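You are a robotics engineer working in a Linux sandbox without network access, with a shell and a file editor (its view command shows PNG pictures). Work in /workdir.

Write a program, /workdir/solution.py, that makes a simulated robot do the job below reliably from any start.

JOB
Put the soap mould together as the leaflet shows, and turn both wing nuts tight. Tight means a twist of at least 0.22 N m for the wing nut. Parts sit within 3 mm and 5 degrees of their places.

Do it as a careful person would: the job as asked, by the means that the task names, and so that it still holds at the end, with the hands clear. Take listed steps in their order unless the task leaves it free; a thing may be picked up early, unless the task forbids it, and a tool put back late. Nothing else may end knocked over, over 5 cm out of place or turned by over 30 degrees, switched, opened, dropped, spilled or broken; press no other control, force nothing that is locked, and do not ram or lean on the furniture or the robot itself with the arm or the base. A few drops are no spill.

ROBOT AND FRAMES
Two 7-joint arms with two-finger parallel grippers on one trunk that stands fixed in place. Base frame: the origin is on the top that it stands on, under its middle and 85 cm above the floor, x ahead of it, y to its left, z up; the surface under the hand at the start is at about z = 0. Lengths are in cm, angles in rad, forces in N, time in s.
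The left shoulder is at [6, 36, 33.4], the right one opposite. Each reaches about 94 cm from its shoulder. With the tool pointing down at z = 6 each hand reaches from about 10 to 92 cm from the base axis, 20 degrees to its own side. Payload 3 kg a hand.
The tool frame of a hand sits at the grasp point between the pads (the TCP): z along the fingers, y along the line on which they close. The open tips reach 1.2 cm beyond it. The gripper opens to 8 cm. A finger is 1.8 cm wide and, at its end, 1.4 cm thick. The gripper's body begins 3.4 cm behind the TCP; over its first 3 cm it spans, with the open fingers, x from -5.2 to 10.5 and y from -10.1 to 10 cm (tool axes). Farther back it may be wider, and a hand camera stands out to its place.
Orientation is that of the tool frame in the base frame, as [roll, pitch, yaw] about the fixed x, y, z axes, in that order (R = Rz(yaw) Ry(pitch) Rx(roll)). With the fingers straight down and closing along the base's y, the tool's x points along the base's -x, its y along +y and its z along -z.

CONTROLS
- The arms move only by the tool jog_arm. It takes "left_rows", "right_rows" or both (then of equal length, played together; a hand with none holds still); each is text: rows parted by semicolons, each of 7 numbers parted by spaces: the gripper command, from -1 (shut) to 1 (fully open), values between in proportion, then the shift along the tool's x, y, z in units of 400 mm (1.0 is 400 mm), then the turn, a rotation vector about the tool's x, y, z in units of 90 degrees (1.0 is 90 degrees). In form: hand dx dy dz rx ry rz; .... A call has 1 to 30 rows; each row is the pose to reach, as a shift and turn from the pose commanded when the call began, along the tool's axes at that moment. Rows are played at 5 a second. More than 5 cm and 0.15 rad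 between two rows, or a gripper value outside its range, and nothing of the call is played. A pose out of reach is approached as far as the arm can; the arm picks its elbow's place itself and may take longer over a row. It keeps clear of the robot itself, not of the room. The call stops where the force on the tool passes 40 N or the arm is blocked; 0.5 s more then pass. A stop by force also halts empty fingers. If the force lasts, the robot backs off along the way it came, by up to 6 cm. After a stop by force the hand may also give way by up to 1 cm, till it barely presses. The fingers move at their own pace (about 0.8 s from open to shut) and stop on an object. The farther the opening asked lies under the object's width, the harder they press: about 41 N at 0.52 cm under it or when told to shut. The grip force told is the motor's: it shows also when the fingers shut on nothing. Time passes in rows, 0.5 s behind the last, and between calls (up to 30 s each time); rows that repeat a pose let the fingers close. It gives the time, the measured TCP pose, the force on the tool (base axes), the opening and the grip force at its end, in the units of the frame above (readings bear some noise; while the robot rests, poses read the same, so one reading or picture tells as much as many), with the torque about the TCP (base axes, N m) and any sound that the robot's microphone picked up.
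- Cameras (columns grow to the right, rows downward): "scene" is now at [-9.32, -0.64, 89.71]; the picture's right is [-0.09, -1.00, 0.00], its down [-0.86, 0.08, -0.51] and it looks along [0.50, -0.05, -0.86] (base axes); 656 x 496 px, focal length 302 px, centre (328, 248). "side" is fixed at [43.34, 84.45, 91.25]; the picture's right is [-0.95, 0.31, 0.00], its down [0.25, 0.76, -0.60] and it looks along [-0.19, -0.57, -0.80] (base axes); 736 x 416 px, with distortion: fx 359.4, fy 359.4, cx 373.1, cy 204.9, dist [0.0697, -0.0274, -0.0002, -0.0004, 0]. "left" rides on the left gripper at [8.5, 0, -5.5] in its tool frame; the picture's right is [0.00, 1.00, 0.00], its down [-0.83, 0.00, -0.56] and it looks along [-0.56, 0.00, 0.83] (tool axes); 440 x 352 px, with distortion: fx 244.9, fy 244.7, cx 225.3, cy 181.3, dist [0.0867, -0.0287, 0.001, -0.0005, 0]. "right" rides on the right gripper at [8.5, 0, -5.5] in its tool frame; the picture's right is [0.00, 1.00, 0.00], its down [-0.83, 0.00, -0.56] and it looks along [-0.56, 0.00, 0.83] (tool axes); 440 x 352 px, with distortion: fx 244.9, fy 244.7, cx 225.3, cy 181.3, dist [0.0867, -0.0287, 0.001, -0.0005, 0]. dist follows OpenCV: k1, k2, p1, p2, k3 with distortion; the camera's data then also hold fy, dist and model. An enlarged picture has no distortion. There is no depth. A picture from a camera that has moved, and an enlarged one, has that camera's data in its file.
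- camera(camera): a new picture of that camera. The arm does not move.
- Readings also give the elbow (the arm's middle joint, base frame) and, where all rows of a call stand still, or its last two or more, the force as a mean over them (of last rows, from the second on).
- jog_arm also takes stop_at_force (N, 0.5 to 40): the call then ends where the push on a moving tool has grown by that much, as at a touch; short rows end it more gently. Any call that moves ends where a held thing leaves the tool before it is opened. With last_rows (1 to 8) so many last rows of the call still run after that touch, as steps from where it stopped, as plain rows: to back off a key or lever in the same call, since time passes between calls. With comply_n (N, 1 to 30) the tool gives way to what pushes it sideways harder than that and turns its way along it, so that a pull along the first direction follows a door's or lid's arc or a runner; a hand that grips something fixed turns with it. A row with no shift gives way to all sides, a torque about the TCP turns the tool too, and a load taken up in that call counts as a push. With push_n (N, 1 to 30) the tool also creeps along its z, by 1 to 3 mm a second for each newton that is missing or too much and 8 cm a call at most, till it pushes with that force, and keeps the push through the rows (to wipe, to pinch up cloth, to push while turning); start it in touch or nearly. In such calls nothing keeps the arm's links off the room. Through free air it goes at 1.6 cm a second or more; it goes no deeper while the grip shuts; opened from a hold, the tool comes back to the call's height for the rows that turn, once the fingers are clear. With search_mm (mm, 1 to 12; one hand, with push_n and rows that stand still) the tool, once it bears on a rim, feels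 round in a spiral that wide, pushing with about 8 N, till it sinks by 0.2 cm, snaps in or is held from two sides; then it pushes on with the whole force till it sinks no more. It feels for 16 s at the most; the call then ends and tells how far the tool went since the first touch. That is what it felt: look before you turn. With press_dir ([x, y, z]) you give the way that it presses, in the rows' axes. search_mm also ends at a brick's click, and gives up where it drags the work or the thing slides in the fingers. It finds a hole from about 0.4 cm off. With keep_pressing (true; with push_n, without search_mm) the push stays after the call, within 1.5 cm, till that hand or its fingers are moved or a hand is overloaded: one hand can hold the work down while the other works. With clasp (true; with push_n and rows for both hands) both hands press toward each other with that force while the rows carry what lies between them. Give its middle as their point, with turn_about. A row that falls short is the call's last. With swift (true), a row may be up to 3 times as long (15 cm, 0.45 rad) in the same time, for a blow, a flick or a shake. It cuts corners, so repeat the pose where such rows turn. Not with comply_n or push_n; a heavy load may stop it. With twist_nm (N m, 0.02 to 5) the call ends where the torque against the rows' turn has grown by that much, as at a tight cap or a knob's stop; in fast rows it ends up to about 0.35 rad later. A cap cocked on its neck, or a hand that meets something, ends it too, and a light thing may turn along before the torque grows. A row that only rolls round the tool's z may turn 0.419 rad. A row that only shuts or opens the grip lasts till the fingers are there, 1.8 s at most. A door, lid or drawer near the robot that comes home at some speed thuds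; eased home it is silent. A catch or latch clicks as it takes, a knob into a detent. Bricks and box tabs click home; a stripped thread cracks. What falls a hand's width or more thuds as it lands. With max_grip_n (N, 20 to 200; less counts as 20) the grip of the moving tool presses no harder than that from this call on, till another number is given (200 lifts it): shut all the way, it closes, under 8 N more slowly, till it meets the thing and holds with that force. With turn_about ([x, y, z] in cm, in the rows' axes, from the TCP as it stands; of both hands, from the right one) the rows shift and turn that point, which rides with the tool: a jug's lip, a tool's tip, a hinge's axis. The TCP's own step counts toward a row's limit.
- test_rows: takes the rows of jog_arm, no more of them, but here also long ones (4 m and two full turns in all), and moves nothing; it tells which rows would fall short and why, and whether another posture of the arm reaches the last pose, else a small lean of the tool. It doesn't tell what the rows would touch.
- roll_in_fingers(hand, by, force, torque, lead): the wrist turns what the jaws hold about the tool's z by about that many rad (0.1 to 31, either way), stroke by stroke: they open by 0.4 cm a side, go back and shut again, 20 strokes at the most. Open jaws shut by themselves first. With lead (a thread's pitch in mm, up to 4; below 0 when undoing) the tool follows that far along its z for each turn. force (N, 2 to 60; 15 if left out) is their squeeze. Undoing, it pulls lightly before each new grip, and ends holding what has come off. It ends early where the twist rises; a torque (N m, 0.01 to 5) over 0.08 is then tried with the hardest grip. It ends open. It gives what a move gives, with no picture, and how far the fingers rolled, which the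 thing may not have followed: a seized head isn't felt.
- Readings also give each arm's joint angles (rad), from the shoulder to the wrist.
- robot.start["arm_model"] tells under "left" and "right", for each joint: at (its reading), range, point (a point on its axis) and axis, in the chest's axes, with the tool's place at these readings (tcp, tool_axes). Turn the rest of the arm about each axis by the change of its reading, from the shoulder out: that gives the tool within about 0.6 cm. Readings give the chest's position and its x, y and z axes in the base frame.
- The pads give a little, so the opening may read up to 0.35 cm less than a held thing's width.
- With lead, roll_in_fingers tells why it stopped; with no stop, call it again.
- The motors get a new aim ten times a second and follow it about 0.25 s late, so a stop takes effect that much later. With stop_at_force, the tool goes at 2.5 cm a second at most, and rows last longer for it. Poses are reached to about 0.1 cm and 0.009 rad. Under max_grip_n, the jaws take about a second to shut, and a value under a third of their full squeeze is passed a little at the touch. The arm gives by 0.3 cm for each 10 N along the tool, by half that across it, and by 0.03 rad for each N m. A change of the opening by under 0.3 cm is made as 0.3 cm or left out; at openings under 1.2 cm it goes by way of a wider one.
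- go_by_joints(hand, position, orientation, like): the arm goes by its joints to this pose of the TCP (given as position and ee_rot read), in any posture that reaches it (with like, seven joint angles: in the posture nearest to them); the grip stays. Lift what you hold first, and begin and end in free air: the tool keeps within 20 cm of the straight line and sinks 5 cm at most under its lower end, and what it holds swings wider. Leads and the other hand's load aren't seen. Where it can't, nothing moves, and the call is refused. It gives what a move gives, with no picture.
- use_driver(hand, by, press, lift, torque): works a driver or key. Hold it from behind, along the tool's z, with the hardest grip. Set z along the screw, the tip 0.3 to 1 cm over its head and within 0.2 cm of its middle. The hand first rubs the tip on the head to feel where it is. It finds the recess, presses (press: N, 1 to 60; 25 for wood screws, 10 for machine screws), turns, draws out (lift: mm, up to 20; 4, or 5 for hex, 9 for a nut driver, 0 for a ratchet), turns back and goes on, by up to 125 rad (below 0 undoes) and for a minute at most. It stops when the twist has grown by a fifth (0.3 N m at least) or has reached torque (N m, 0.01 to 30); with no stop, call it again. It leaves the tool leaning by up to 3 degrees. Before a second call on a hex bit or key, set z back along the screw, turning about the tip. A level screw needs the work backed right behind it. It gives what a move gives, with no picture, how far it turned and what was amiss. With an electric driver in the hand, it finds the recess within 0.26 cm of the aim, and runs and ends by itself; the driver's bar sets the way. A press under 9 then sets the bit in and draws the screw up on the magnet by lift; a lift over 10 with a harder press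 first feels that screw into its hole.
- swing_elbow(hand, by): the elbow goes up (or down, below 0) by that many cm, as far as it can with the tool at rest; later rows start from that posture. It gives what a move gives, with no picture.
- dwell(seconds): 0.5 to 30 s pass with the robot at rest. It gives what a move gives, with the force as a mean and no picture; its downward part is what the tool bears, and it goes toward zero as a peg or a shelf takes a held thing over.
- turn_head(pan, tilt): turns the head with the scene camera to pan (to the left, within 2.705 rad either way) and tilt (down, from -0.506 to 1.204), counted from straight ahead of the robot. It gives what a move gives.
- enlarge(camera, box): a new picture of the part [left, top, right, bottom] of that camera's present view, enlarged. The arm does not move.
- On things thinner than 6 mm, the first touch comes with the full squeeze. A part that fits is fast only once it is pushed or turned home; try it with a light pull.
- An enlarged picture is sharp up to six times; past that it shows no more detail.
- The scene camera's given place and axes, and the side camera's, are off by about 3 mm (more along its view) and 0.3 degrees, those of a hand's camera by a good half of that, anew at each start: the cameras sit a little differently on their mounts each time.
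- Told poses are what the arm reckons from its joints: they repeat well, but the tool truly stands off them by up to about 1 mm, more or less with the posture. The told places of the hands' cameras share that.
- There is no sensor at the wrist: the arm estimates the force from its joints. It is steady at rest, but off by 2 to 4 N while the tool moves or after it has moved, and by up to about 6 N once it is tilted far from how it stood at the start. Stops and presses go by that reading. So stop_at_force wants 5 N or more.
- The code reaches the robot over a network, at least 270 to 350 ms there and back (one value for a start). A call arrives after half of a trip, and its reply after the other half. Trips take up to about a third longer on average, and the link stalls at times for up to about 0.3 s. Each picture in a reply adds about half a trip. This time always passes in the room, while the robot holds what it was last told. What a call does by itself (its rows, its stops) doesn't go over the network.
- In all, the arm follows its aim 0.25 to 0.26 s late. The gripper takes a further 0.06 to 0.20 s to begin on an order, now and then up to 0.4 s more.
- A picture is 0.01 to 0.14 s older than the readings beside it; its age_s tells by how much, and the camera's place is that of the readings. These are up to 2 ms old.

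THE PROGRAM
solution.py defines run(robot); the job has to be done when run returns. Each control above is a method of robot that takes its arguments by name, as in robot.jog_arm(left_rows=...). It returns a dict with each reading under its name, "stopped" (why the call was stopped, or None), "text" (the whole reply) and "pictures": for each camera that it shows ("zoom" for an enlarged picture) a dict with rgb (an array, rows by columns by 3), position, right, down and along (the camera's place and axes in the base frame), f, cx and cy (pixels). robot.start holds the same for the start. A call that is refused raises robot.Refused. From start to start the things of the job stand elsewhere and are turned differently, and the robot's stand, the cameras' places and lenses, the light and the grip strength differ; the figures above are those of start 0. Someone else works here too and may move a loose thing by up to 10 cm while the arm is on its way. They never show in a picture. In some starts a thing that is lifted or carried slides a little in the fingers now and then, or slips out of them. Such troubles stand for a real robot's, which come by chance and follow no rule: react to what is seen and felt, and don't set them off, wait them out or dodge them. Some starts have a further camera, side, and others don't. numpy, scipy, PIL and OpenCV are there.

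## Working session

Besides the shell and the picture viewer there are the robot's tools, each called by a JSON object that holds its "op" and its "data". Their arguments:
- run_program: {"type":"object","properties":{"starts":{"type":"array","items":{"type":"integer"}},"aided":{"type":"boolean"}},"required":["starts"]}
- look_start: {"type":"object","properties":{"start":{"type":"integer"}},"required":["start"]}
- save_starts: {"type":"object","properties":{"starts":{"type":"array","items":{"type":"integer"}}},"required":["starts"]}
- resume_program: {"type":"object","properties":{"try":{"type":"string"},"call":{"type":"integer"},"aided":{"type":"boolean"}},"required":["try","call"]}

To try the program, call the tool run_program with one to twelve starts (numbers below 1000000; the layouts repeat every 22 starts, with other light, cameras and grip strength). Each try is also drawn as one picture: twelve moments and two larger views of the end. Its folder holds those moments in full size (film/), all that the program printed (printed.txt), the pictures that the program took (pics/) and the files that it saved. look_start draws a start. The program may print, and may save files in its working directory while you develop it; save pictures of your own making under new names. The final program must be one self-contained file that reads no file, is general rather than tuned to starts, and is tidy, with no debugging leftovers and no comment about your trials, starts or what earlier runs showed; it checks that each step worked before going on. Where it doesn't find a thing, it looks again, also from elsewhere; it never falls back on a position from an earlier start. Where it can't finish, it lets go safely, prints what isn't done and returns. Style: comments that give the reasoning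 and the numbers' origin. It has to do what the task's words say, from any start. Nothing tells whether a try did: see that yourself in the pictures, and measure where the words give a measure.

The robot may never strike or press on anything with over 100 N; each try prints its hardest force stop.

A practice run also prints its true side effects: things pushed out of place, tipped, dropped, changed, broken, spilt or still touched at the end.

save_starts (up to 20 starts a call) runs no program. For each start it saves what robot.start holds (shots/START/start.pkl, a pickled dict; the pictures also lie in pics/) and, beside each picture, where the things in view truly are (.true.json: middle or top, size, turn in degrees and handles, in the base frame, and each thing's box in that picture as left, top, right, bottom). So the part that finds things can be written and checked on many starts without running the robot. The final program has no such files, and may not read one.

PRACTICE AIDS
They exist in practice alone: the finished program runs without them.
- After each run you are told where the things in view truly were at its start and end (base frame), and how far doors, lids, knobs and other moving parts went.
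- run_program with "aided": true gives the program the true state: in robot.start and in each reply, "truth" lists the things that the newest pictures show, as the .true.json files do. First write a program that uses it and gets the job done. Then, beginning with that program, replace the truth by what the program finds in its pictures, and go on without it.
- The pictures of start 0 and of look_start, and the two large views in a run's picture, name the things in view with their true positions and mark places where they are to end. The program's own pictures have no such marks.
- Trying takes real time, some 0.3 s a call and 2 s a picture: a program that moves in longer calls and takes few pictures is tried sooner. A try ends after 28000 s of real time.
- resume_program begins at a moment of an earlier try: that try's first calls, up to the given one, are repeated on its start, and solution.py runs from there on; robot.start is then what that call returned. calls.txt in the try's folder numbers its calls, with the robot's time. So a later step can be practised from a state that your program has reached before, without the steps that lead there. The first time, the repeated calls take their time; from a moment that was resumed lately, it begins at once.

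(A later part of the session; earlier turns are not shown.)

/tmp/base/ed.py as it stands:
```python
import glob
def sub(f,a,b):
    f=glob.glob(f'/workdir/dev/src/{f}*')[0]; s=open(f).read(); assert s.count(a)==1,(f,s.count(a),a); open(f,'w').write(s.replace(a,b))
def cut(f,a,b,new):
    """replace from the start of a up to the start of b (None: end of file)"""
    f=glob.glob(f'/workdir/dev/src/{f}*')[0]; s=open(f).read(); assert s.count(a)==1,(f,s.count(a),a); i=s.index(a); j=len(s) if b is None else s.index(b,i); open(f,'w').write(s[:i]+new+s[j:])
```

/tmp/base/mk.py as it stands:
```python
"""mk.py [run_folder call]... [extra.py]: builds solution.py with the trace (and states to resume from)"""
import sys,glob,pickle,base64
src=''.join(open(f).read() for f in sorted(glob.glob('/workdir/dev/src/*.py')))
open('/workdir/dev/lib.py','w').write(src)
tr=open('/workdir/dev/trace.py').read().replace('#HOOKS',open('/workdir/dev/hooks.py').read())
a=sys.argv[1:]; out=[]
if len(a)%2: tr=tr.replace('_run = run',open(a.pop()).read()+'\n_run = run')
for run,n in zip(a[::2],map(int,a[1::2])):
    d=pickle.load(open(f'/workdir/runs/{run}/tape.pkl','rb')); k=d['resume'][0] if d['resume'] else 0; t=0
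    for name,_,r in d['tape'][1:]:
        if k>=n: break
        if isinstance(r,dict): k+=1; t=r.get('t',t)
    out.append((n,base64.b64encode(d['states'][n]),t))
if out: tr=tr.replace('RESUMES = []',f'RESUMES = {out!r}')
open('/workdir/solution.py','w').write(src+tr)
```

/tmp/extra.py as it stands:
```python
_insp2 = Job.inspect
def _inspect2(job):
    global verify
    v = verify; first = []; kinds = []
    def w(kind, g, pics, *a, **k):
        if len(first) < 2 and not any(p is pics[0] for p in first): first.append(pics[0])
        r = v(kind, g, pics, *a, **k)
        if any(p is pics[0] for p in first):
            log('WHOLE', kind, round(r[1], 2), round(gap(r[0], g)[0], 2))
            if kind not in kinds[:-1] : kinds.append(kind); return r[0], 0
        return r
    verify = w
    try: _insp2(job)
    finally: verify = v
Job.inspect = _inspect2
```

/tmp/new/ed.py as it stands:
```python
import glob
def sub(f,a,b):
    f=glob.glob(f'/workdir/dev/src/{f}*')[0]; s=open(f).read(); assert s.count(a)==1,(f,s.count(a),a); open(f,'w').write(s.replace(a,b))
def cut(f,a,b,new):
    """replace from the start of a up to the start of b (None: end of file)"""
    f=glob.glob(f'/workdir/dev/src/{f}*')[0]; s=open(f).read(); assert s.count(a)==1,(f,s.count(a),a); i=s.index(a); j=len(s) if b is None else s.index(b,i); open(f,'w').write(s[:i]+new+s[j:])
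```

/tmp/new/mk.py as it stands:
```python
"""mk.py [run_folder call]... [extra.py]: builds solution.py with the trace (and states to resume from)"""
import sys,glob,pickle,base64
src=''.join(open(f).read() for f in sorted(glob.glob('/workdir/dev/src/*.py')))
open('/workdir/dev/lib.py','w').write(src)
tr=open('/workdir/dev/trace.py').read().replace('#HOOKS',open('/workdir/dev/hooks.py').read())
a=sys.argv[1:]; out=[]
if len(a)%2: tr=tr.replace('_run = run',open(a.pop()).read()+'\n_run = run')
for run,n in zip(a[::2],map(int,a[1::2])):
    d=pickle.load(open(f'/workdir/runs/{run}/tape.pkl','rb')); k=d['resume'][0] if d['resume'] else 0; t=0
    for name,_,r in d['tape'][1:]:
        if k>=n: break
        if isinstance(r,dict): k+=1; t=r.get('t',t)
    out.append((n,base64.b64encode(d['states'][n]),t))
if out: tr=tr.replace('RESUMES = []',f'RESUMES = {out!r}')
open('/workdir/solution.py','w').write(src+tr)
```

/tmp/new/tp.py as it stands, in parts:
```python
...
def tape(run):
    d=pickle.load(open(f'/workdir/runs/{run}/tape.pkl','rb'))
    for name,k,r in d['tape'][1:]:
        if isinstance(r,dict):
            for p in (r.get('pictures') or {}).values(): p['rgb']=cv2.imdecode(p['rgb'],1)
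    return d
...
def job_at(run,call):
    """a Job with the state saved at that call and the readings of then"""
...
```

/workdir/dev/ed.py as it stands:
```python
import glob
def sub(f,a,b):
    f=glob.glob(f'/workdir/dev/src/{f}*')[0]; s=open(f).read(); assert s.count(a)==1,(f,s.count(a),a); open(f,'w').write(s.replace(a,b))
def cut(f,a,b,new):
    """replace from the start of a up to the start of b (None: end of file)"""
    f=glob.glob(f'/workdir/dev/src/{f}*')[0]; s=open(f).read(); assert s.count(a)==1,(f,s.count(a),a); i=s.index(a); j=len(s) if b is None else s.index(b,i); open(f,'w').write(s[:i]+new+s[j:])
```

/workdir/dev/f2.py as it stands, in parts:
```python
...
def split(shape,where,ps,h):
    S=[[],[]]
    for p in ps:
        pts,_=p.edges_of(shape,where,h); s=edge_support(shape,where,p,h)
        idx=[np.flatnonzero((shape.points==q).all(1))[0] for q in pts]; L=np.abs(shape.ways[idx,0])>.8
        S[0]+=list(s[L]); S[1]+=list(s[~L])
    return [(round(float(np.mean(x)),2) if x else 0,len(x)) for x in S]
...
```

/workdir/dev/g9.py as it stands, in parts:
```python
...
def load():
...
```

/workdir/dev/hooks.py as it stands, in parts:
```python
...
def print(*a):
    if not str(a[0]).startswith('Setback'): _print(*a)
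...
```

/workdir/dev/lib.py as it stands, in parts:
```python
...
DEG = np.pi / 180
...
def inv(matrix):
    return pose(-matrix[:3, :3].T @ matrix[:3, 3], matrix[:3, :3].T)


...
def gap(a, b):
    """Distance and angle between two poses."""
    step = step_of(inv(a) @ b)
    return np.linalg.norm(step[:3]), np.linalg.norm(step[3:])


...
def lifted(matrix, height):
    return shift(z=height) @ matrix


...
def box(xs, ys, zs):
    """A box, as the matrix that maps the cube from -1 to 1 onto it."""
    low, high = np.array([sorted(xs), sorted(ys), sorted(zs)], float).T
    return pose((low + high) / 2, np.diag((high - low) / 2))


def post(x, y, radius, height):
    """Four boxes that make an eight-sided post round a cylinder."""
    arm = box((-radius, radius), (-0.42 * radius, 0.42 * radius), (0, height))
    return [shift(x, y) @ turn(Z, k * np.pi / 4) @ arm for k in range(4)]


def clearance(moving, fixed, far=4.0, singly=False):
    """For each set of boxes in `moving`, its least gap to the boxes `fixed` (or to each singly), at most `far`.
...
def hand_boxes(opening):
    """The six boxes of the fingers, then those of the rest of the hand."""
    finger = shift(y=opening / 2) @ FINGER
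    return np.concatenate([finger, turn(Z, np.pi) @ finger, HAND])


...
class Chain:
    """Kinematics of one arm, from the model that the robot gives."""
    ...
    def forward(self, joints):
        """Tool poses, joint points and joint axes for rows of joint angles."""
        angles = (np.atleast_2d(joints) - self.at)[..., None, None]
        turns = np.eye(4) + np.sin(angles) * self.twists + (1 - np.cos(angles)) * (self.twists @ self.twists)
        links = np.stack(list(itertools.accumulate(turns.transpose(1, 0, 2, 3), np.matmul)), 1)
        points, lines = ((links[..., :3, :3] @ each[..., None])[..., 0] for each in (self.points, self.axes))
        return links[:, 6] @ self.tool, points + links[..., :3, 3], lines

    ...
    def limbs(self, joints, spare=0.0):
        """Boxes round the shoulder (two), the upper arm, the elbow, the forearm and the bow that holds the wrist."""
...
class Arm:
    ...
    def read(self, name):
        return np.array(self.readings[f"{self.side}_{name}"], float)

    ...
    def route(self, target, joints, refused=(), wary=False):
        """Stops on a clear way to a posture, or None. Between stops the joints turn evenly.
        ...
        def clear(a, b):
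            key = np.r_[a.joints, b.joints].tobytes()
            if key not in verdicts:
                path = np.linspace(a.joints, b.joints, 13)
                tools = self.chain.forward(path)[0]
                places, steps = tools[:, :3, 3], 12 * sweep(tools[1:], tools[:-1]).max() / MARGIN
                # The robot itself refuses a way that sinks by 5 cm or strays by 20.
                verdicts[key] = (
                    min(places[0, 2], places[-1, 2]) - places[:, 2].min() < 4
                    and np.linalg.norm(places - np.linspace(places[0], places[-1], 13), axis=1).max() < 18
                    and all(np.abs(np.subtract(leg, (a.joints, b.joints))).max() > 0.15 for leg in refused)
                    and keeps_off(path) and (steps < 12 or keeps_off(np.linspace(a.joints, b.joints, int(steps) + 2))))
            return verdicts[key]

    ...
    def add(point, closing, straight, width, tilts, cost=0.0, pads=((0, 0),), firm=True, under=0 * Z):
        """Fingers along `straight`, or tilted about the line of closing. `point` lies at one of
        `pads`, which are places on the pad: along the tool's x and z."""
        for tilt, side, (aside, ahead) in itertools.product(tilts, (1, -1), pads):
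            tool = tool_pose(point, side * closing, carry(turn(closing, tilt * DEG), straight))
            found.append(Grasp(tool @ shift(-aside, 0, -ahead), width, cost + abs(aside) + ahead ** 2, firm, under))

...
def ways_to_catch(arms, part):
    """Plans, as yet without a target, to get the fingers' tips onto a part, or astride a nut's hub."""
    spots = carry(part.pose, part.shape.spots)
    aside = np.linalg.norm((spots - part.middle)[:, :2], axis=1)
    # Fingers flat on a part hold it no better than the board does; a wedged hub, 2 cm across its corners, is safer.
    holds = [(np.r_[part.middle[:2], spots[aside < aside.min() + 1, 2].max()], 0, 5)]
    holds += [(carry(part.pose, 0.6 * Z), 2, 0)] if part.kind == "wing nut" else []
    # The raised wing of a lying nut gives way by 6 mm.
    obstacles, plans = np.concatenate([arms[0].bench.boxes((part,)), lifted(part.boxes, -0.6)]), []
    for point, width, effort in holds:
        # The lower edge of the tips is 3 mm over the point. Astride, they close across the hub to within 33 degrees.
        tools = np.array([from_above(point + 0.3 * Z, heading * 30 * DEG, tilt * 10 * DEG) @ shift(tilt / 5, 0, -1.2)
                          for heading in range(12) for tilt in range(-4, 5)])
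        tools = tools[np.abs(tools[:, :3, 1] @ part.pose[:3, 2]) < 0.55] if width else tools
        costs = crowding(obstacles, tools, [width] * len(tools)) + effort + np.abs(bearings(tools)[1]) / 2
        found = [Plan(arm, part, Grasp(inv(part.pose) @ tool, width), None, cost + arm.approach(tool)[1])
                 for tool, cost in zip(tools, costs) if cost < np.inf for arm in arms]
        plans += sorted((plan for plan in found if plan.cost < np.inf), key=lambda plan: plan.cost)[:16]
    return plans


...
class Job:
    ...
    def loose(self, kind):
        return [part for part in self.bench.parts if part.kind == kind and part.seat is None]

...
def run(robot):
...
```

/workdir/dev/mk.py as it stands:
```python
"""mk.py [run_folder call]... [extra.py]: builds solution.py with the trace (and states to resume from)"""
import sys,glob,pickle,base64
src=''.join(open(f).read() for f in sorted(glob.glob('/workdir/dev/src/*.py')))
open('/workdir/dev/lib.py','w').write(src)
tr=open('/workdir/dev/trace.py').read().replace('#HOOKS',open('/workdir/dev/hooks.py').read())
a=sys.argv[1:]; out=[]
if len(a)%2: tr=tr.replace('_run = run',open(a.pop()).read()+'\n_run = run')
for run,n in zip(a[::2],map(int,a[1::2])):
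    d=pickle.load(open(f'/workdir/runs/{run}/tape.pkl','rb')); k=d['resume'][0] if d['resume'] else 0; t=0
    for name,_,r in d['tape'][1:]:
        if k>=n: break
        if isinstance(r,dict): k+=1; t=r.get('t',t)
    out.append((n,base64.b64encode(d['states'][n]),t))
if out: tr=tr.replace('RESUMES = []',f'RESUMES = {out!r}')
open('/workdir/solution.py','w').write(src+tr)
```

```bash
cd /workdir; cat > dev/r3.py <<'E'
from tp import *
legs=pickle.load(open('/workdir/dev/legs.pkl','rb')); rows=[]; ch={}
for L in legs:
    key=L['run']
    if key not in ch: ch[key]={s:Chain(L['st'],s) for s in('left','right')}
    c=ch[key][L['side']]; o=ch[key]['left' if L['side']=='right' else 'right']
    if L['ok'] and np.abs(L['a']-L['like']).max()<1.5: continue
    path=np.linspace(L['a'],L['like'],41); T,P,_=c.forward(path)
    turnlen=sum(gap(a,b)[1] for a,b in zip(T,T[1:]))/DEG
    if turnlen<205 or L['w']<3.5 or L['f']<10: continue
    hb=T[:,None]@hand_boxes(L['w']); low=(hb[...,2,3]-np.abs(hb[...,2,:3]).sum(-1))
    x,y,_=o.shoulder; col=np.array([box((x-17,x),(y-10,y+10),(0,10)),*post(x,y,9.8,10.5),*post(x,y,8.3,42)])
    li=c.limbs(path); own=[clearance(hb[k,6:],li[k,4:],9) for k in range(41)]
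    cam=[clearance(hb[k,8:9],li[k,4:],12) for k in range(41)]
    print('OK ' if L['ok'] else 'REF',L['run'][:12].ljust(12),L['n'],'z %4.1f %4.1f min %4.1f body %4.1f %4.1f min %4.1f'%(T[0,2,3],T[-1,2,3],T[:,2,3].min(),low[0,6:].min(),low[-1,6:].min(),low[:,6:].min()),
      'col %4.1f oth %4.1f cam %4.1f'%(clearance(hb,col,20).min(),clearance(hb,o.limbs(L['other'])[0],20).min(),min(cam)),L['a'][4:].round(1),L['like'][4:].round(1),L['ok'] and (L['b']-L['like']).round(2)[[2,4,6]])
E
dev/py dev/r3.py | cut -c1-200
```

```text
OK  040_start108 403 z  8.2 16.3 min  8.2 body  7.7 15.0 min  7.1 col  8.2 oth  6.8 cam  3.3 [1.7 0.5 0.7] [ 0.6  1.  -2.4] [ 0.09 -0.02  0.01]
REF 040_start111 453 z  4.3 16.3 min  4.3 body  3.8 15.1 min  3.8 col  4.2 oth  7.9 cam  3.3 [1.6 0.5 0.8] [ 0.5  1.1 -2.3] False
OK  040_start111 454 z 14.2 10.3 min 10.3 body 13.7  9.1 min  9.1 col  4.7 oth  8.1 cam  3.1 [1.4 0.5 1.1] [ 0.6  1.  -2.3] [ 0.06 -0.04  0.02]
REF 040_start115 298 z  4.2 16.3 min  4.2 body  3.6 15.1 min  3.6 col  4.2 oth  8.0 cam  3.2 [1.6 0.5 0.8] [ 0.5  1.1 -2.3] False
OK  040_start115 299 z 14.1 10.3 min 10.3 body 13.6  9.1 min  9.1 col  4.6 oth  8.1 cam  3.1 [1.4 0.5 1. ] [ 0.6  1.  -2.3] [ 0.08 -0.05  0.03]
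REF 040_start126 286 z  4.3  8.4 min  4.3 body  3.8  7.9 min  3.6 col  2.6 oth  3.6 cam  5.3 [2.2 0.2 0.4] [-2.3  0.3 -0.8] False
REF 040_start126 287 z 14.6 17.0 min 14.6 body 14.1 16.5 min 14.1 col 10.1 oth  9.5 cam  5.4 [1.8 0.3 0.8] [-2.4  0.1 -0.7] False
REF 040_start126 288 z 20.7  8.4 min  8.4 body 20.2  7.9 min  7.9 col  3.9 oth  6.1 cam  4.4 [1.5 0.5 1.1] [-2.3  0.3 -0.8] False
REF 040_start126 289 z 24.8  8.4 min  8.4 body 24.3  7.9 min  7.9 col  3.9 oth  6.2 cam  4.1 [1.3 0.6 1.3] [-2.3  0.3 -0.8] False
OK  040_start126 290 z 30.0  8.4 min  8.4 body 29.5  7.9 min  7.9 col  3.9 oth  6.7 cam  3.9 [1.1 0.8 1.3] [-2.3  0.3 -0.8] [ 0.01  0.01 -0.01]
REF 040_start126 311 z  6.1 10.2 min  6.1 body  6.8  9.7 min  5.5 col  1.2 oth  5.3 cam  3.5 [-0.2  1.  -2.8] [1.7 0.5 0.8] False
REF 040_start126 312 z 16.1  6.2 min  6.2 body 16.8  5.7 min  5.0 col  1.1 oth  3.0 cam  3.4 [-0.2  1.2 -2.8] [1.8 0.5 0.7] False
REF 040_start126 313 z 21.6  6.2 min  6.2 body 22.3  5.7 min  5.7 col  3.9 oth  3.4 cam  3.4 [-0.1  1.2 -3. ] [1.8 0.5 0.7] False
OK  040_start126 314 z 25.0  6.2 min  6.2 body 25.6  5.7 min  5.7 col  5.2 oth  4.2 cam  3.4 [-0.   1.3 -3.1] [1.8 0.5 0.7] [ 0.06 -0.02  0.  ]
OK  040_start126 334 z 14.9 20.1 min 10.9 body 17.8 23.0 min 12.4 col  4.6 oth  4.9 cam  4.2 [-0.9  0.6 -2.9] [0.1 0.9 0.2] [ 0.02  0.   -0.01]
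OK  040_start133 453 z  9.2 10.3 min  9.2 body  8.8  9.1 min  6.2 col  5.4 oth  9.5 cam  2.9 [1.3 0.6 0.9] [ 0.6  1.  -2.3] [ 0.07 -0.05  0.03]
REF 040_start45  428 z  8.3 10.3 min  8.3 body  7.8  9.0 min  5.6 col  4.6 oth  8.3 cam  3.3 [1.5 0.5 0.9] [ 0.6  1.  -2.3] False
REF 040_start89  441 z  8.2  6.3 min  6.3 body  7.8  5.1 min  4.2 col  4.6 oth  8.0 cam  3.4 [1.5 0.5 0.9] [ 0.6  1.  -2.4] False
REF 040_start89  441 z  8.2 16.3 min  8.2 body  7.8 15.1 min  7.3 col  4.1 oth  7.0 cam  3.2 [1.5 0.5 0.9] [ 0.5  1.1 -2.3] False
OK  042_start136 309 z  8.9 20.1 min  8.9 body 11.8 23.0 min 11.8 col  4.6 oth  5.2 cam  4.1 [-0.4  0.3 -3.2] [0.1 0.9 0.2] [-0.01 -0.   -0.  ]
REF 042_start136 437 z  4.2 16.3 min  4.2 body  3.7 15.1 min  3.7 col  4.4 oth  5.3 cam  3.3 [1.8 0.5 0.6] [ 0.6  1.  -2.3] False
OK  042_start136 438 z 14.2 10.3 min 10.3 body 13.7  9.1 min  9.1 col  4.5 oth  5.5 cam  3.3 [1.5 0.5 0.9] [ 0.6  0.9 -2.4] [-0.02  0.01 -0.  ]
REF 042_start137 298 z  8.1  6.3 min  6.3 body  7.7  5.0 min  4.1 col  4.6 oth  8.1 cam  3.4 [1.5 0.5 0.9] [ 0.6  1.  -2.4] False
REF 042_start137 298 z  8.1 16.3 min  8.1 body  7.7 15.0 min  7.1 col  4.2 oth  7.0 cam  3.2 [1.5 0.5 0.9] [ 0.5  1.1 -2.3] False
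OK  042_start137 299 z 18.2 10.3 min 10.3 body 17.7  9.0 min  9.0 col  4.6 oth  7.0 cam  3.0 [1.3 0.5 1.2] [ 0.6  1.  -2.3] [ 0.09 -0.05  0.03]
REF 042_start138 341 z  8.2  6.1 min  6.1 body  6.9  5.7 min  2.8 col  2.8 oth  5.3 cam  3.2 [-0.4  1.3 -3.2] [1.6 0.5 0.8] False
REF 042_start138 342 z 18.2  6.1 min  6.1 body 17.0  5.7 min  5.2 col  2.8 oth  3.8 cam  3.0 [-0.3  1.4 -3.2] [1.6 0.5 0.8] False
REF 042_start138 343 z 22.9  6.1 min  6.1 body 21.6  5.7 min  5.7 col  4.5 oth  4.7 cam  3.0 [-0.3  1.4 -3.3] [1.6 0.5 0.8] False
REF 042_start141 303 z  8.2 10.3 min  8.2 body  7.7  9.1 min  5.5 col  4.6 oth  8.4 cam  3.2 [1.5 0.5 0.9] [ 0.6  1.  -2.3] False
OK  042_start141 304 z 18.3 10.3 min 10.3 body 17.8  9.1 min  9.1 col  4.8 oth  7.2 cam  2.9 [1.2 0.6 1.2] [ 0.6  1.  -2.3] [ 0.06 -0.04  0.03]
REF 043_start145 296 z  4.2 16.3 min  4.2 body  3.6 15.1 min  3.6 col  1.8 oth  7.0 cam  3.0 [1.4 0.5 0.9] [ 0.5  1.2 -2.2] False
REF 043_start145 297 z 14.2  6.3 min  6.3 body 13.7  5.1 min  5.1 col  2.1 oth  7.0 cam  3.0 [1.3 0.5 1.2] [ 0.6  1.1 -2.3] False
REF 043_start145 298 z 24.2  6.3 min  6.3 body 23.7  5.1 min  5.1 col  2.5 oth  6.1 cam  3.2 [1.1 0.6 1.4] [ 0.6  1.1 -2.3] False
OK  043_start145 299 z 34.3  6.3 min  6.3 body 33.7  5.1 min  5.1 col  2.6 oth  6.4 cam  3.7 [0.9 0.7 1.6] [ 0.6  1.1 -2.3] [ 0.07 -0.05  0.02]
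REF 043_start147 319 z 15.7  5.8 min  5.8 body 16.4  4.2 min  4.0 col  2.9 oth  4.6 cam  3.4 [-0.3  1.1 -3.3] [1.8 0.4 0.5] False
REF 043_start147 320 z 21.4  5.8 min  5.8 body 22.1  4.2 min  4.2 col  4.3 oth  4.0 cam  3.3 [-0.2  1.2 -3.4] [1.8 0.4 0.5] False
REF 043_start147 321 z 21.5  5.8 min  5.8 body 22.1  4.2 min  4.2 col  4.7 oth  7.0 cam  3.3 [-0.3  1.2 -3.5] [1.8 0.4 0.5] False
OK  043_start147 322 z 21.4  5.8 min  5.8 body 22.1  4.2 min  4.2 col  5.2 oth  6.5 cam  3.4 [-0.2  1.1 -3.5] [1.8 0.4 0.5] [ 0.02 -0.01  0.  ]
REF 043_start147 465 z 14.2  6.0 min  6.0 body 14.7  5.5 min  5.0 col  4.3 oth  5.9 cam  3.5 [ 0.3  0.7 -2. ] [1.8 0.5 0.7] False
OK  043_start147 465 z 14.2 16.0 min 14.2 body 14.7 15.5 min 12.1 col  4.5 oth  4.3 cam  3.6 [ 0.3  0.7 -2. ] [1.5 0.5 1. ] [ 0.1  -0.02  0.  ]
REF 043_start148 316 z  3.9 10.4 min  3.9 body  6.3  8.7 min  3.6 col  1.0 oth  3.3 cam  3.7 [-1.   0.8 -3.2] [1.7 0.4 0.7] False
REF 043_start148 317 z 14.4  6.4 min  6.4 body 16.9  4.7 min  4.0 col  4.2 oth  5.2 cam  3.7 [-0.7  0.9 -3.5] [1.8 0.4 0.6] False
REF 043_start148 317 z 14.4 16.4 min 14.1 body 16.9 14.7 min 11.1 col  4.1 oth  3.1 cam  3.6 [-0.7  0.9 -3.5] [1.6 0.5 0.9] False
OK  043_start149 449 z  8.2 17.2 min  8.2 body 11.4 16.1 min 10.7 col  5.8 oth  5.3 cam  3.7 [-0.3  0.6  1.3] [-1.7  0.4 -0.9] [ 0.05  0.01 -0.01]
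REF 044_start151 282 z 14.2  6.3 min  6.3 body 13.7  5.1 min  5.1 col  4.7 oth  6.8 cam  3.3 [1.6 0.4 0.9] [ 0.6  1.  -2.4] False
REF 044_start151 283 z 18.2  6.3 min  6.3 body 17.7  5.1 min  5.1 col  4.7 oth  6.6 cam  3.4 [1.5 0.4 1.1] [ 0.6  1.  -2.4] False
OK  044_start151 284 z 22.1  6.3 min  6.3 body 21.6  5.1 min  5.1 col  4.8 oth  5.9 cam  3.4 [1.3 0.4 1.3] [ 0.6  1.  -2.4] [ 0.06 -0.04  0.03]
OK  044_start152 415 z  8.1 16.2 min  8.1 body  8.8 14.9 min  8.3 col  8.1 oth  7.3 cam  3.4 [1.2 0.5 0.9] [ 0.6  1.  -2.4] [ 0.05 -0.01  0.01]
REF 044_start154 313 z  8.3 10.3 min  8.3 body  7.7  9.2 min  5.5 col  4.4 oth  7.0 cam  3.3 [1.7 0.5 0.7] [ 0.6  0.9 -2.4] False
OK  044_start154 314 z 18.3 10.3 min 10.3 body 17.7  9.2 min  9.2 col  4.4 oth  4.6 cam  3.4 [1.4 0.5 1.1] [ 0.6  0.9 -2.4] [ 0.   -0.    0.01]
REF 044_start155 466 z  8.1 10.3 min  8.1 body  7.7  9.1 min  5.5 col  4.6 oth  8.2 cam  3.2 [1.5 0.5 0.9] [ 0.6  1.  -2.3] False
OK  044_start155 467 z 18.2 10.3 min 10.3 body 17.7  9.1 min  9.1 col  4.7 oth  7.2 cam  2.9 [1.2 0.6 1.2] [ 0.6  1.  -2.3] [ 0.07 -0.04  0.03]
OK  044_start156 563 z  4.2 10.2 min  4.2 body  4.9  9.0 min  3.1 col  3.8 oth  5.4 cam  3.4 [1.4 0.4 0.8] [-0.4  1.3 -3.2] [ 0.03 -0.02  0.01]
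OK  047_start9   56 z  4.6  4.6 min  4.1 body  7.8  7.9 min  7.2 col  3.1 oth  4.6 cam  4.6 [-0.   0.4  1.3] [-0.5  0.4 -2.8] [ 0.04 -0.05  0.04]
REF 053_start181 429 z  8.2  6.3 min  6.3 body  7.7  5.1 min  4.2 col  4.3 oth  7.8 cam  3.3 [1.7 0.4 0.9] [ 0.6  1.  -2.4] False
OK  053_start181 430 z 18.3  6.3 min  6.3 body 17.8  5.1 min  5.1 col  4.3 oth  7.7 cam  3.4 [1.4 0.4 1.2] [ 0.6  1.  -2.4] [ 0.06 -0.05  0.03]
REF 059_start205 482 z  8.2 10.3 min  8.2 body  7.7  9.1 min  5.5 col  4.6 oth  8.3 cam  3.3 [1.5 0.5 0.9] [ 0.6  1.  -2.3] False
OK  059_start205 483 z 18.2 10.3 min 10.3 body 17.7  9.1 min  9.1 col  4.8 oth  7.2 cam  3.0 [1.3 0.5 1.2] [ 0.6  1.  -2.3] [ 0.06 -0.04  0.02]
OK  059_start210 490 z 10.3 15.6 min 10.3 body  9.1 15.2 min  9.1 col  4.4 oth  6.5 cam  3.2 [ 0.6  1.  -2.3] [1.4 0.6 0.9] [ 0.05 -0.01 -0.  ]
REF 064_start229 473 z 15.2  6.0 min  6.0 body 15.8  5.6 min  5.1 col  3.3 oth  7.1 cam  3.3 [ 0.1  0.9 -2. ] [1.6 0.5 0.9] False
OK  064_start229 473 z 15.2 16.0 min 14.9 body 15.8 15.6 min 12.1 col  3.6 oth  6.0 cam  3.1 [ 0.1  0.9 -2. ] [1.3 0.5 1.1] [ 0.06 -0.02  0.  ]
REF 065_start155 469 z  8.1 10.3 min  8.1 body  7.6  9.1 min  5.4 col  4.6 oth  8.2 cam  3.2 [1.5 0.5 0.9] [ 0.6  1.  -2.3] False
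OK  065_start155 470 z 18.2 10.3 min 10.3 body 17.7  9.1 min  9.1 col  4.8 oth  7.2 cam  2.9 [1.3 0.6 1.2] [ 0.6  1.  -2.3] [ 0.05 -0.03  0.02]
REF 066_start233 331 z  8.2 10.3 min  8.2 body  7.7  9.1 min  5.5 col  2.2 oth  7.5 cam  3.0 [1.3 0.5 1. ] [ 0.5  1.1 -2.3] False
REF 066_start233 332 z 18.3 10.3 min 10.3 body 17.8  9.1 min  9.1 col  2.3 oth  6.1 cam  3.1 [1.2 0.6 1.3] [ 0.5  1.1 -2.3] False
REF 066_start233 333 z 28.3  6.3 min  6.3 body 27.8  5.1 min  5.1 col  2.5 oth  6.3 cam  3.5 [1.  0.7 1.5] [ 0.6  1.1 -2.3] False
REF 066_start235 304 z  5.2 16.3 min  5.2 body  4.8 15.0 min  4.8 col  4.3 oth  5.2 cam  3.2 [1.8 0.5 0.6] [ 0.6  1.  -2.3] False
OK  066_start235 305 z 15.1 10.3 min 10.3 body 14.7  9.0 min  9.0 col  4.5 oth  5.5 cam  3.3 [1.5 0.4 1. ] [ 0.6  0.9 -2.4] [-0.01  0.   -0.  ]
REF 066_start235 461 z 15.1  6.0 min  6.0 body 15.7  5.5 min  5.2 col  3.9 oth  5.1 cam  3.5 [ 0.2  0.8 -2.1] [1.8 0.5 0.7] False
OK  066_start235 461 z 15.1 16.0 min 15.0 body 15.7 15.5 min 12.3 col  4.1 oth  3.6 cam  3.6 [ 0.2  0.8 -2.1] [1.5 0.5 1. ] [ 0.1  -0.03  0.01]
REF 066_start236 531 z  8.2 15.3 min  8.2 body  7.8 14.9 min  7.8 col  5.8 oth  5.2 cam  4.6 [2.1 0.3 0.7] [-1.7  0.4 -0.9] False
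REF 066_start237 488 z  8.2 10.3 min  8.2 body  7.7  9.1 min  5.5 col  4.6 oth  8.3 cam  3.3 [1.5 0.5 0.9] [ 0.6  1.  -2.3] False
OK  066_start237 489 z 18.2 10.3 min 10.3 body 17.7  9.1 min  9.1 col  4.8 oth  7.2 cam  3.0 [1.2 0.5 1.2] [ 0.6  1.  -2.3] [-0.21 -0.38  2.58]
```

```bash
cd /workdir
cat > /tmp/t.py <<'E'
from tp import *
legs=pickle.load(open('/workdir/dev/legs.pkl','rb'))
for L in legs:
    if L['run']=='066_start233' and 330<=L['n']<=334: print(L['n'],L['ok'],L['a'].round(3).tolist(),L['like'].round(3).tolist())
E
dev/py /tmp/t.py; sed -n '329,333p' runs/066_start233/calls.txt
```

```text
330 True [1.171, 0.719, 0.08, 1.876, 1.412, 0.499, 0.942] [1.186, 0.626, 0.062, 1.924, 1.351, 0.518, 1.027]
331 False [1.18, 0.625, 0.068, 1.927, 1.347, 0.517, 1.025] [1.189, 0.754, -0.007, 1.554, 0.543, 1.111, -2.272]
331 True [1.18, 0.625, 0.068, 1.927, 1.347, 0.517, 1.025] [1.217, 0.414, 0.013, 2.001, 1.168, 0.589, 1.254]
332 False [1.201, 0.41, 0.031, 2.005, 1.164, 0.583, 1.255] [1.189, 0.754, -0.007, 1.554, 0.543, 1.111, -2.272]
332 True [1.201, 0.41, 0.031, 2.005, 1.164, 0.583, 1.255] [1.232, 0.239, -0.023, 2.008, 0.98, 0.688, 1.482]
333 False [1.213, 0.236, -0.002, 2.011, 0.974, 0.684, 1.487] [1.187, 0.828, 0.0, 1.534, 0.555, 1.062, -2.299]
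333 True [1.213, 0.236, -0.002, 2.011, 0.974, 0.684, 1.487] [1.188, 0.501, 0.0, 1.839, 0.782, 0.853, -0.445]
334 True [1.196, 0.501, -0.007, 1.84, 0.785, 0.852, -0.445] [1.187, 0.828, 0.0, 1.534, 0.555, 1.062, -2.299]
329 634.6 s jog_arm
330 636.1 s jog_arm
331 637.4 s go_by_joints
332 639.2 s go_by_joints
333 641.0 s go_by_joints
```

```bash
cd /workdir; cat > /tmp/edit.py <<'E'
from ed import *
sub('50','''                # The robot itself refuses a way that sinks by 5 cm or strays by 20.
                verdicts[key] = (
                    min(places[0, 2], places[-1, 2]) - places[:, 2].min() < 4
''','''                turned = np.linalg.norm(np.diff(tools[:, :3, :3], axis=0), axis=(1, 2)).sum() / np.sqrt(2)
                # The robot itself refuses a way that sinks by 5 cm or strays by 20, or turns a load the long way round.
                verdicts[key] = (
                    min(places[0, 2], places[-1, 2]) - places[:, 2].min() < 4
                    and (turned < 200 * DEG or not self.held)
''')
sub('60','''for heading in range(12) for tilt in range(-4, 5)])''','''for heading in range(12) for tilt in range(-5, 6)])''')
E
PYTHONPATH=dev:$PYTHONPATH python /tmp/edit.py; dev/build.sh; awk 'length>120{print FILENAME": "FNR": "length}' dev/src/*.py
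cat > dev/r4.py <<'E'
"""routes for the stand-up moves that were refused, with today's planner"""
from tp import *
import time
legs=pickle.load(open('/workdir/dev/legs.pkl','rb')); seen=set()
for i,L in enumerate(legs):
    if L['ok'] or L['w']<3.5: continue
    log=open(f"/workdir/runs/{L['run']}/log.txt").read().split('\n')
    d=pickle.load(open(f"/workdir/runs/{L['run']}/tape.pkl",'rb')); call=max(c for c in d['states'] if c<=L['n'])
    if (L['run'],call) in seen: continue
    seen.add((L['run'],call))
    job=job_at(L['run'],call); arm=getattr(job,L['side'])
    # the hover move: from the first leg after the take to the last one before the next jog
    sd=next(int(l.split()[0]) for l in log if ' set_down [' in l or ' put_in [' in l if int(l.split()[0])>call)
    grp=[M for M in legs if M['run']==L['run'] and sd<=M['n']]; run=[grp[0]]
    for M in grp[1:]:
        if M['n']-run[-1]['n']>run[-1]['ok']: break
        run.append(M)
    a,b=run[0]['a'],run[-1]['like']; T=arm.chain.forward(np.array([a,b]))[0]
    rd=arm.readings; rd[L['side']+'_joint angles']=a; rd[L['side']+'_position']=T[0,:3,3]; rd[L['side']+'_ee_rot']=Rotation.from_matrix(T[0,:3,:3]).as_euler('xyz'); rd[L['side']+'_gripper_width']=L['w']
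    rd[arm.other.side+'_joint angles']=L['other']; O=arm.other.chain.forward(L['other'])[0][0]; rd[arm.other.side+'_position']=O[:3,3]; rd[arm.other.side+'_ee_rot']=Rotation.from_matrix(O[:3,:3]).as_euler('xyz')
    nut=min(job.loose('wing nut'),key=lambda p:np.linalg.norm(p.middle-T[0,:3,3])); arm.held=nut; arm.hold=inv(T[0])@lifted(nut.pose,2)
    t=time.time(); st=arm.route(T[1],b,wary=True) or arm.route(T[1],b)
    print(L['run'],sd,'z0 %.0f'%T[0,2,3],'was',[round(arm.chain.forward(M['like'])[0][0,2,3]) for M in run if M['ok']],'now',st and [round(s.tool[2,3]) for s in st],'%.1fs'%(time.time()-t))
E
dev/py dev/r4.py
```

```text
040_start111 453 z0 4 was [14, 10, 6] now [14, 12, 10, 6] 0.1s
040_start115 298 z0 4 was [14, 10, 6] now [14, 12, 10, 6] 0.1s
040_start126 285 z0 4 was [4, 15, 21, 25, 30, 8] now [15, 13, 12, 8] 0.1s
040_start126 311 z0 6 was [16, 22, 25, 6] now [11, 16, 6] 0.1s
040_start45 427 z0 4 was [8, 12, 16, 6] now [14, 12, 10, 6] 0.1s
040_start89 440 z0 4 was [8, 12, 16, 6] now [14, 12, 10, 6] 0.1s
042_start136 437 z0 4 was [14, 10, 6] now [14, 12, 10, 6] 0.1s
042_start137 297 z0 4 was [8, 18, 10, 6] now [14, 12, 10, 6] 0.1s
042_start138 340 z0 4 was [8, 18, 23, 14] now [14] 0.0s
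042_start141 302 z0 4 was [8, 18, 10, 6] now [14, 12, 10, 6] 0.1s
043_start145 296 z0 4 was [14, 24, 34, 6] now [14, 12, 10, 6] 0.1s
043_start147 318 z0 6 was [16, 21, 21, 21, 6] now [16, 13, 10, 6] 0.1s
043_start147 464 z0 4 was [14, 16, 6] now [14, 12, 10, 6] 0.1s
043_start148 316 z0 4 was [14, 12, 10, 6] now [10, 16, 6] 0.1s
044_start151 281 z0 4 was [14, 18, 22, 6] now [14, 15, 16, 6] 0.1s
044_start154 312 z0 4 was [8, 18, 10, 6] now [14, 12, 10, 6] 0.1s
044_start155 465 z0 4 was [8, 18, 10, 6] now [14, 12, 10, 6] 0.1s
053_start181 428 z0 4 was [8, 18, 6] now [14, 12, 10, 6] 0.1s
059_start205 481 z0 4 was [8, 18, 10, 6] now [14, 12, 10, 6] 0.1s
064_start229 472 z0 5 was [15, 16, 6] now [15, 13, 10, 6] 0.1s
065_start155 468 z0 4 was [8, 18, 10, 6] now [14, 12, 10, 6] 0.1s
066_start233 330 z0 4 was [8, 18, 28, 17, 6] now [14, 12, 10, 6] 0.1s
066_start235 304 z0 5 was [15, 10, 6] now [15, 13, 10, 6] 0.1s
066_start235 460 z0 5 was [15, 16, 6] now [15, 13, 10, 6] 0.1s
066_start236 530 z0 8 was [8, 12, 15, 5] now [8, 12, 15, 5] 0.1s
066_start237 487 z0 4 was [8, 18, 10] now [14, 12, 10] 0.1s
```

```bash
cd /workdir; python dev/mk.py 066_start233 540 066_start233 520 066_start233 322; echo built
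```

```text
built
```

{"op": "resume_program", "data": {"try": "066_start233", "call": 540}}

```text
start 233: the program ran to its end; ended at 1445 s after 166 calls; force stops 0; side effects: none; picture: runs/067_start233/film.png
truly, at the start (base frame, cm): mould side middle [33.3, 18.8, 3.7], turned 0.0 degrees; mould side middle [33.3, 11.0, 3.7], turned 0.0 degrees; long divider middle [33.3, 14.9, 3.7], turned 0.0 degrees; mould end middle [35.3, -23.7, 3.4], turned 0.0 degrees; mould end middle [18.8, -26.8, 3.0], turned -6.0 degrees; cross divider middle [35.3, -29.9, 3.4], turned 0.0 degrees; cross divider middle [35.3, -32.6, 3.4], turned 0.0 degrees; cross divider middle [35.3, -35.3, 3.4], turned 0.0 degrees; clamp block middle [23.1, 3.2, 3.6], turned -90.0 degrees; clamp block middle [23.1, -4.8, 3.6], turned -90.0 degrees; wing nut middle [22.1, -19.9, 1.7], turned -158.0 degrees; wing nut middle [25.0, -33.7, 1.7], turned 96.0 degrees; sprayer pump handle middle [63.0, -3.0, 24.1], slid to 0.0 (shut 0.0, open 9.0); stain spray trigger middle [50.3, 10.3, 18.3], turned to -0.0 degrees (shut 0.0, open 18.0); shutter crank middle [70.1, -33.0, 38.4], turned to 0.0 degrees (shut 0.0, open 360.0); stain spray middle [53.5, 10.8, 11.8], turned -170.0 degrees
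truly, at the end (base frame, cm): mould side middle [30.9, -6.9, 4.6], turned -90.0 degrees; mould side middle [42.5, -6.9, 4.6], turned -90.0 degrees; long divider middle [36.7, -6.9, 4.6], turned 90.0 degrees; mould end middle [36.7, 1.9, 4.9], turned 0.0 degrees; mould end middle [36.7, -15.7, 4.9], turned 0.0 degrees; cross divider middle [36.7, -6.9, 4.9], turned 0.0 degrees; cross divider middle [36.7, -2.8, 4.9], turned 0.0 degrees; cross divider middle [36.7, -11.2, 4.9], turned 0.0 degrees; clamp block middle [36.6, -17.7, 5.4], turned -90.0 degrees; clamp block middle [36.8, 3.8, 5.4], turned 90.0 degrees; wing nut middle [36.7, -18.3, 9.1], turned -106.0 degrees; wing nut middle [36.8, 4.5, 9.1], turned -3.0 degrees; hand-crank washer lid middle [52.8, 95.0, 24.0], turned to -0.0 degrees (shut 0.0, open 100.0); water pitcher middle [28.6, 69.0, 8.5], turned -125.0 degrees; detergent pump middle [64.0, 68.0, 22.9], slid to -0.0 (shut 0.0, open 1.3); grater drum middle [38.0, -48.0, 13.5], turned to 0.0 degrees (shut 0.0, open 360.0)
truly, parts that move: sprayer pump handle slides from 0 (shut) to 90 (open) mm: 0 at the start, 0 to 0 on the way, 0 at the end; stain spray trigger turns from 0 (shut) to 18 (open) degrees: -0 at the start, -0 to -0 on the way, -0 at the end; shutter crank turns from 0 (shut) to 360 (open) degrees: 0 at the start, 0 to 0 on the way, 0 at the end; soap flaker crank turns from 0 (shut) to 360 (open) degrees: 0 at the start, 0 to 0 on the way, 0 at the end; grater drum turns from 0 (shut) to 360 (open) degrees: 0 at the start, 0 to 0 on the way, 0 at the end; flake drawer slides from 0 (shut) to 80 (open) mm: 0 at the start, 0 to 0 on the way, 0 at the end; hand-crank washer lid turns from 0 (shut) to 100 (open) degrees: -0 at the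 start, -0 to -0 on the way, -0 at the end; washer crank turns from 0 (shut) to 360 (open) degrees: -0 at the start, -0 to -0 on the way, -0 at the end
The mould is together and both wing nuts are tight.
calls 706 t 1444.5 cpu 51 MB 341
```

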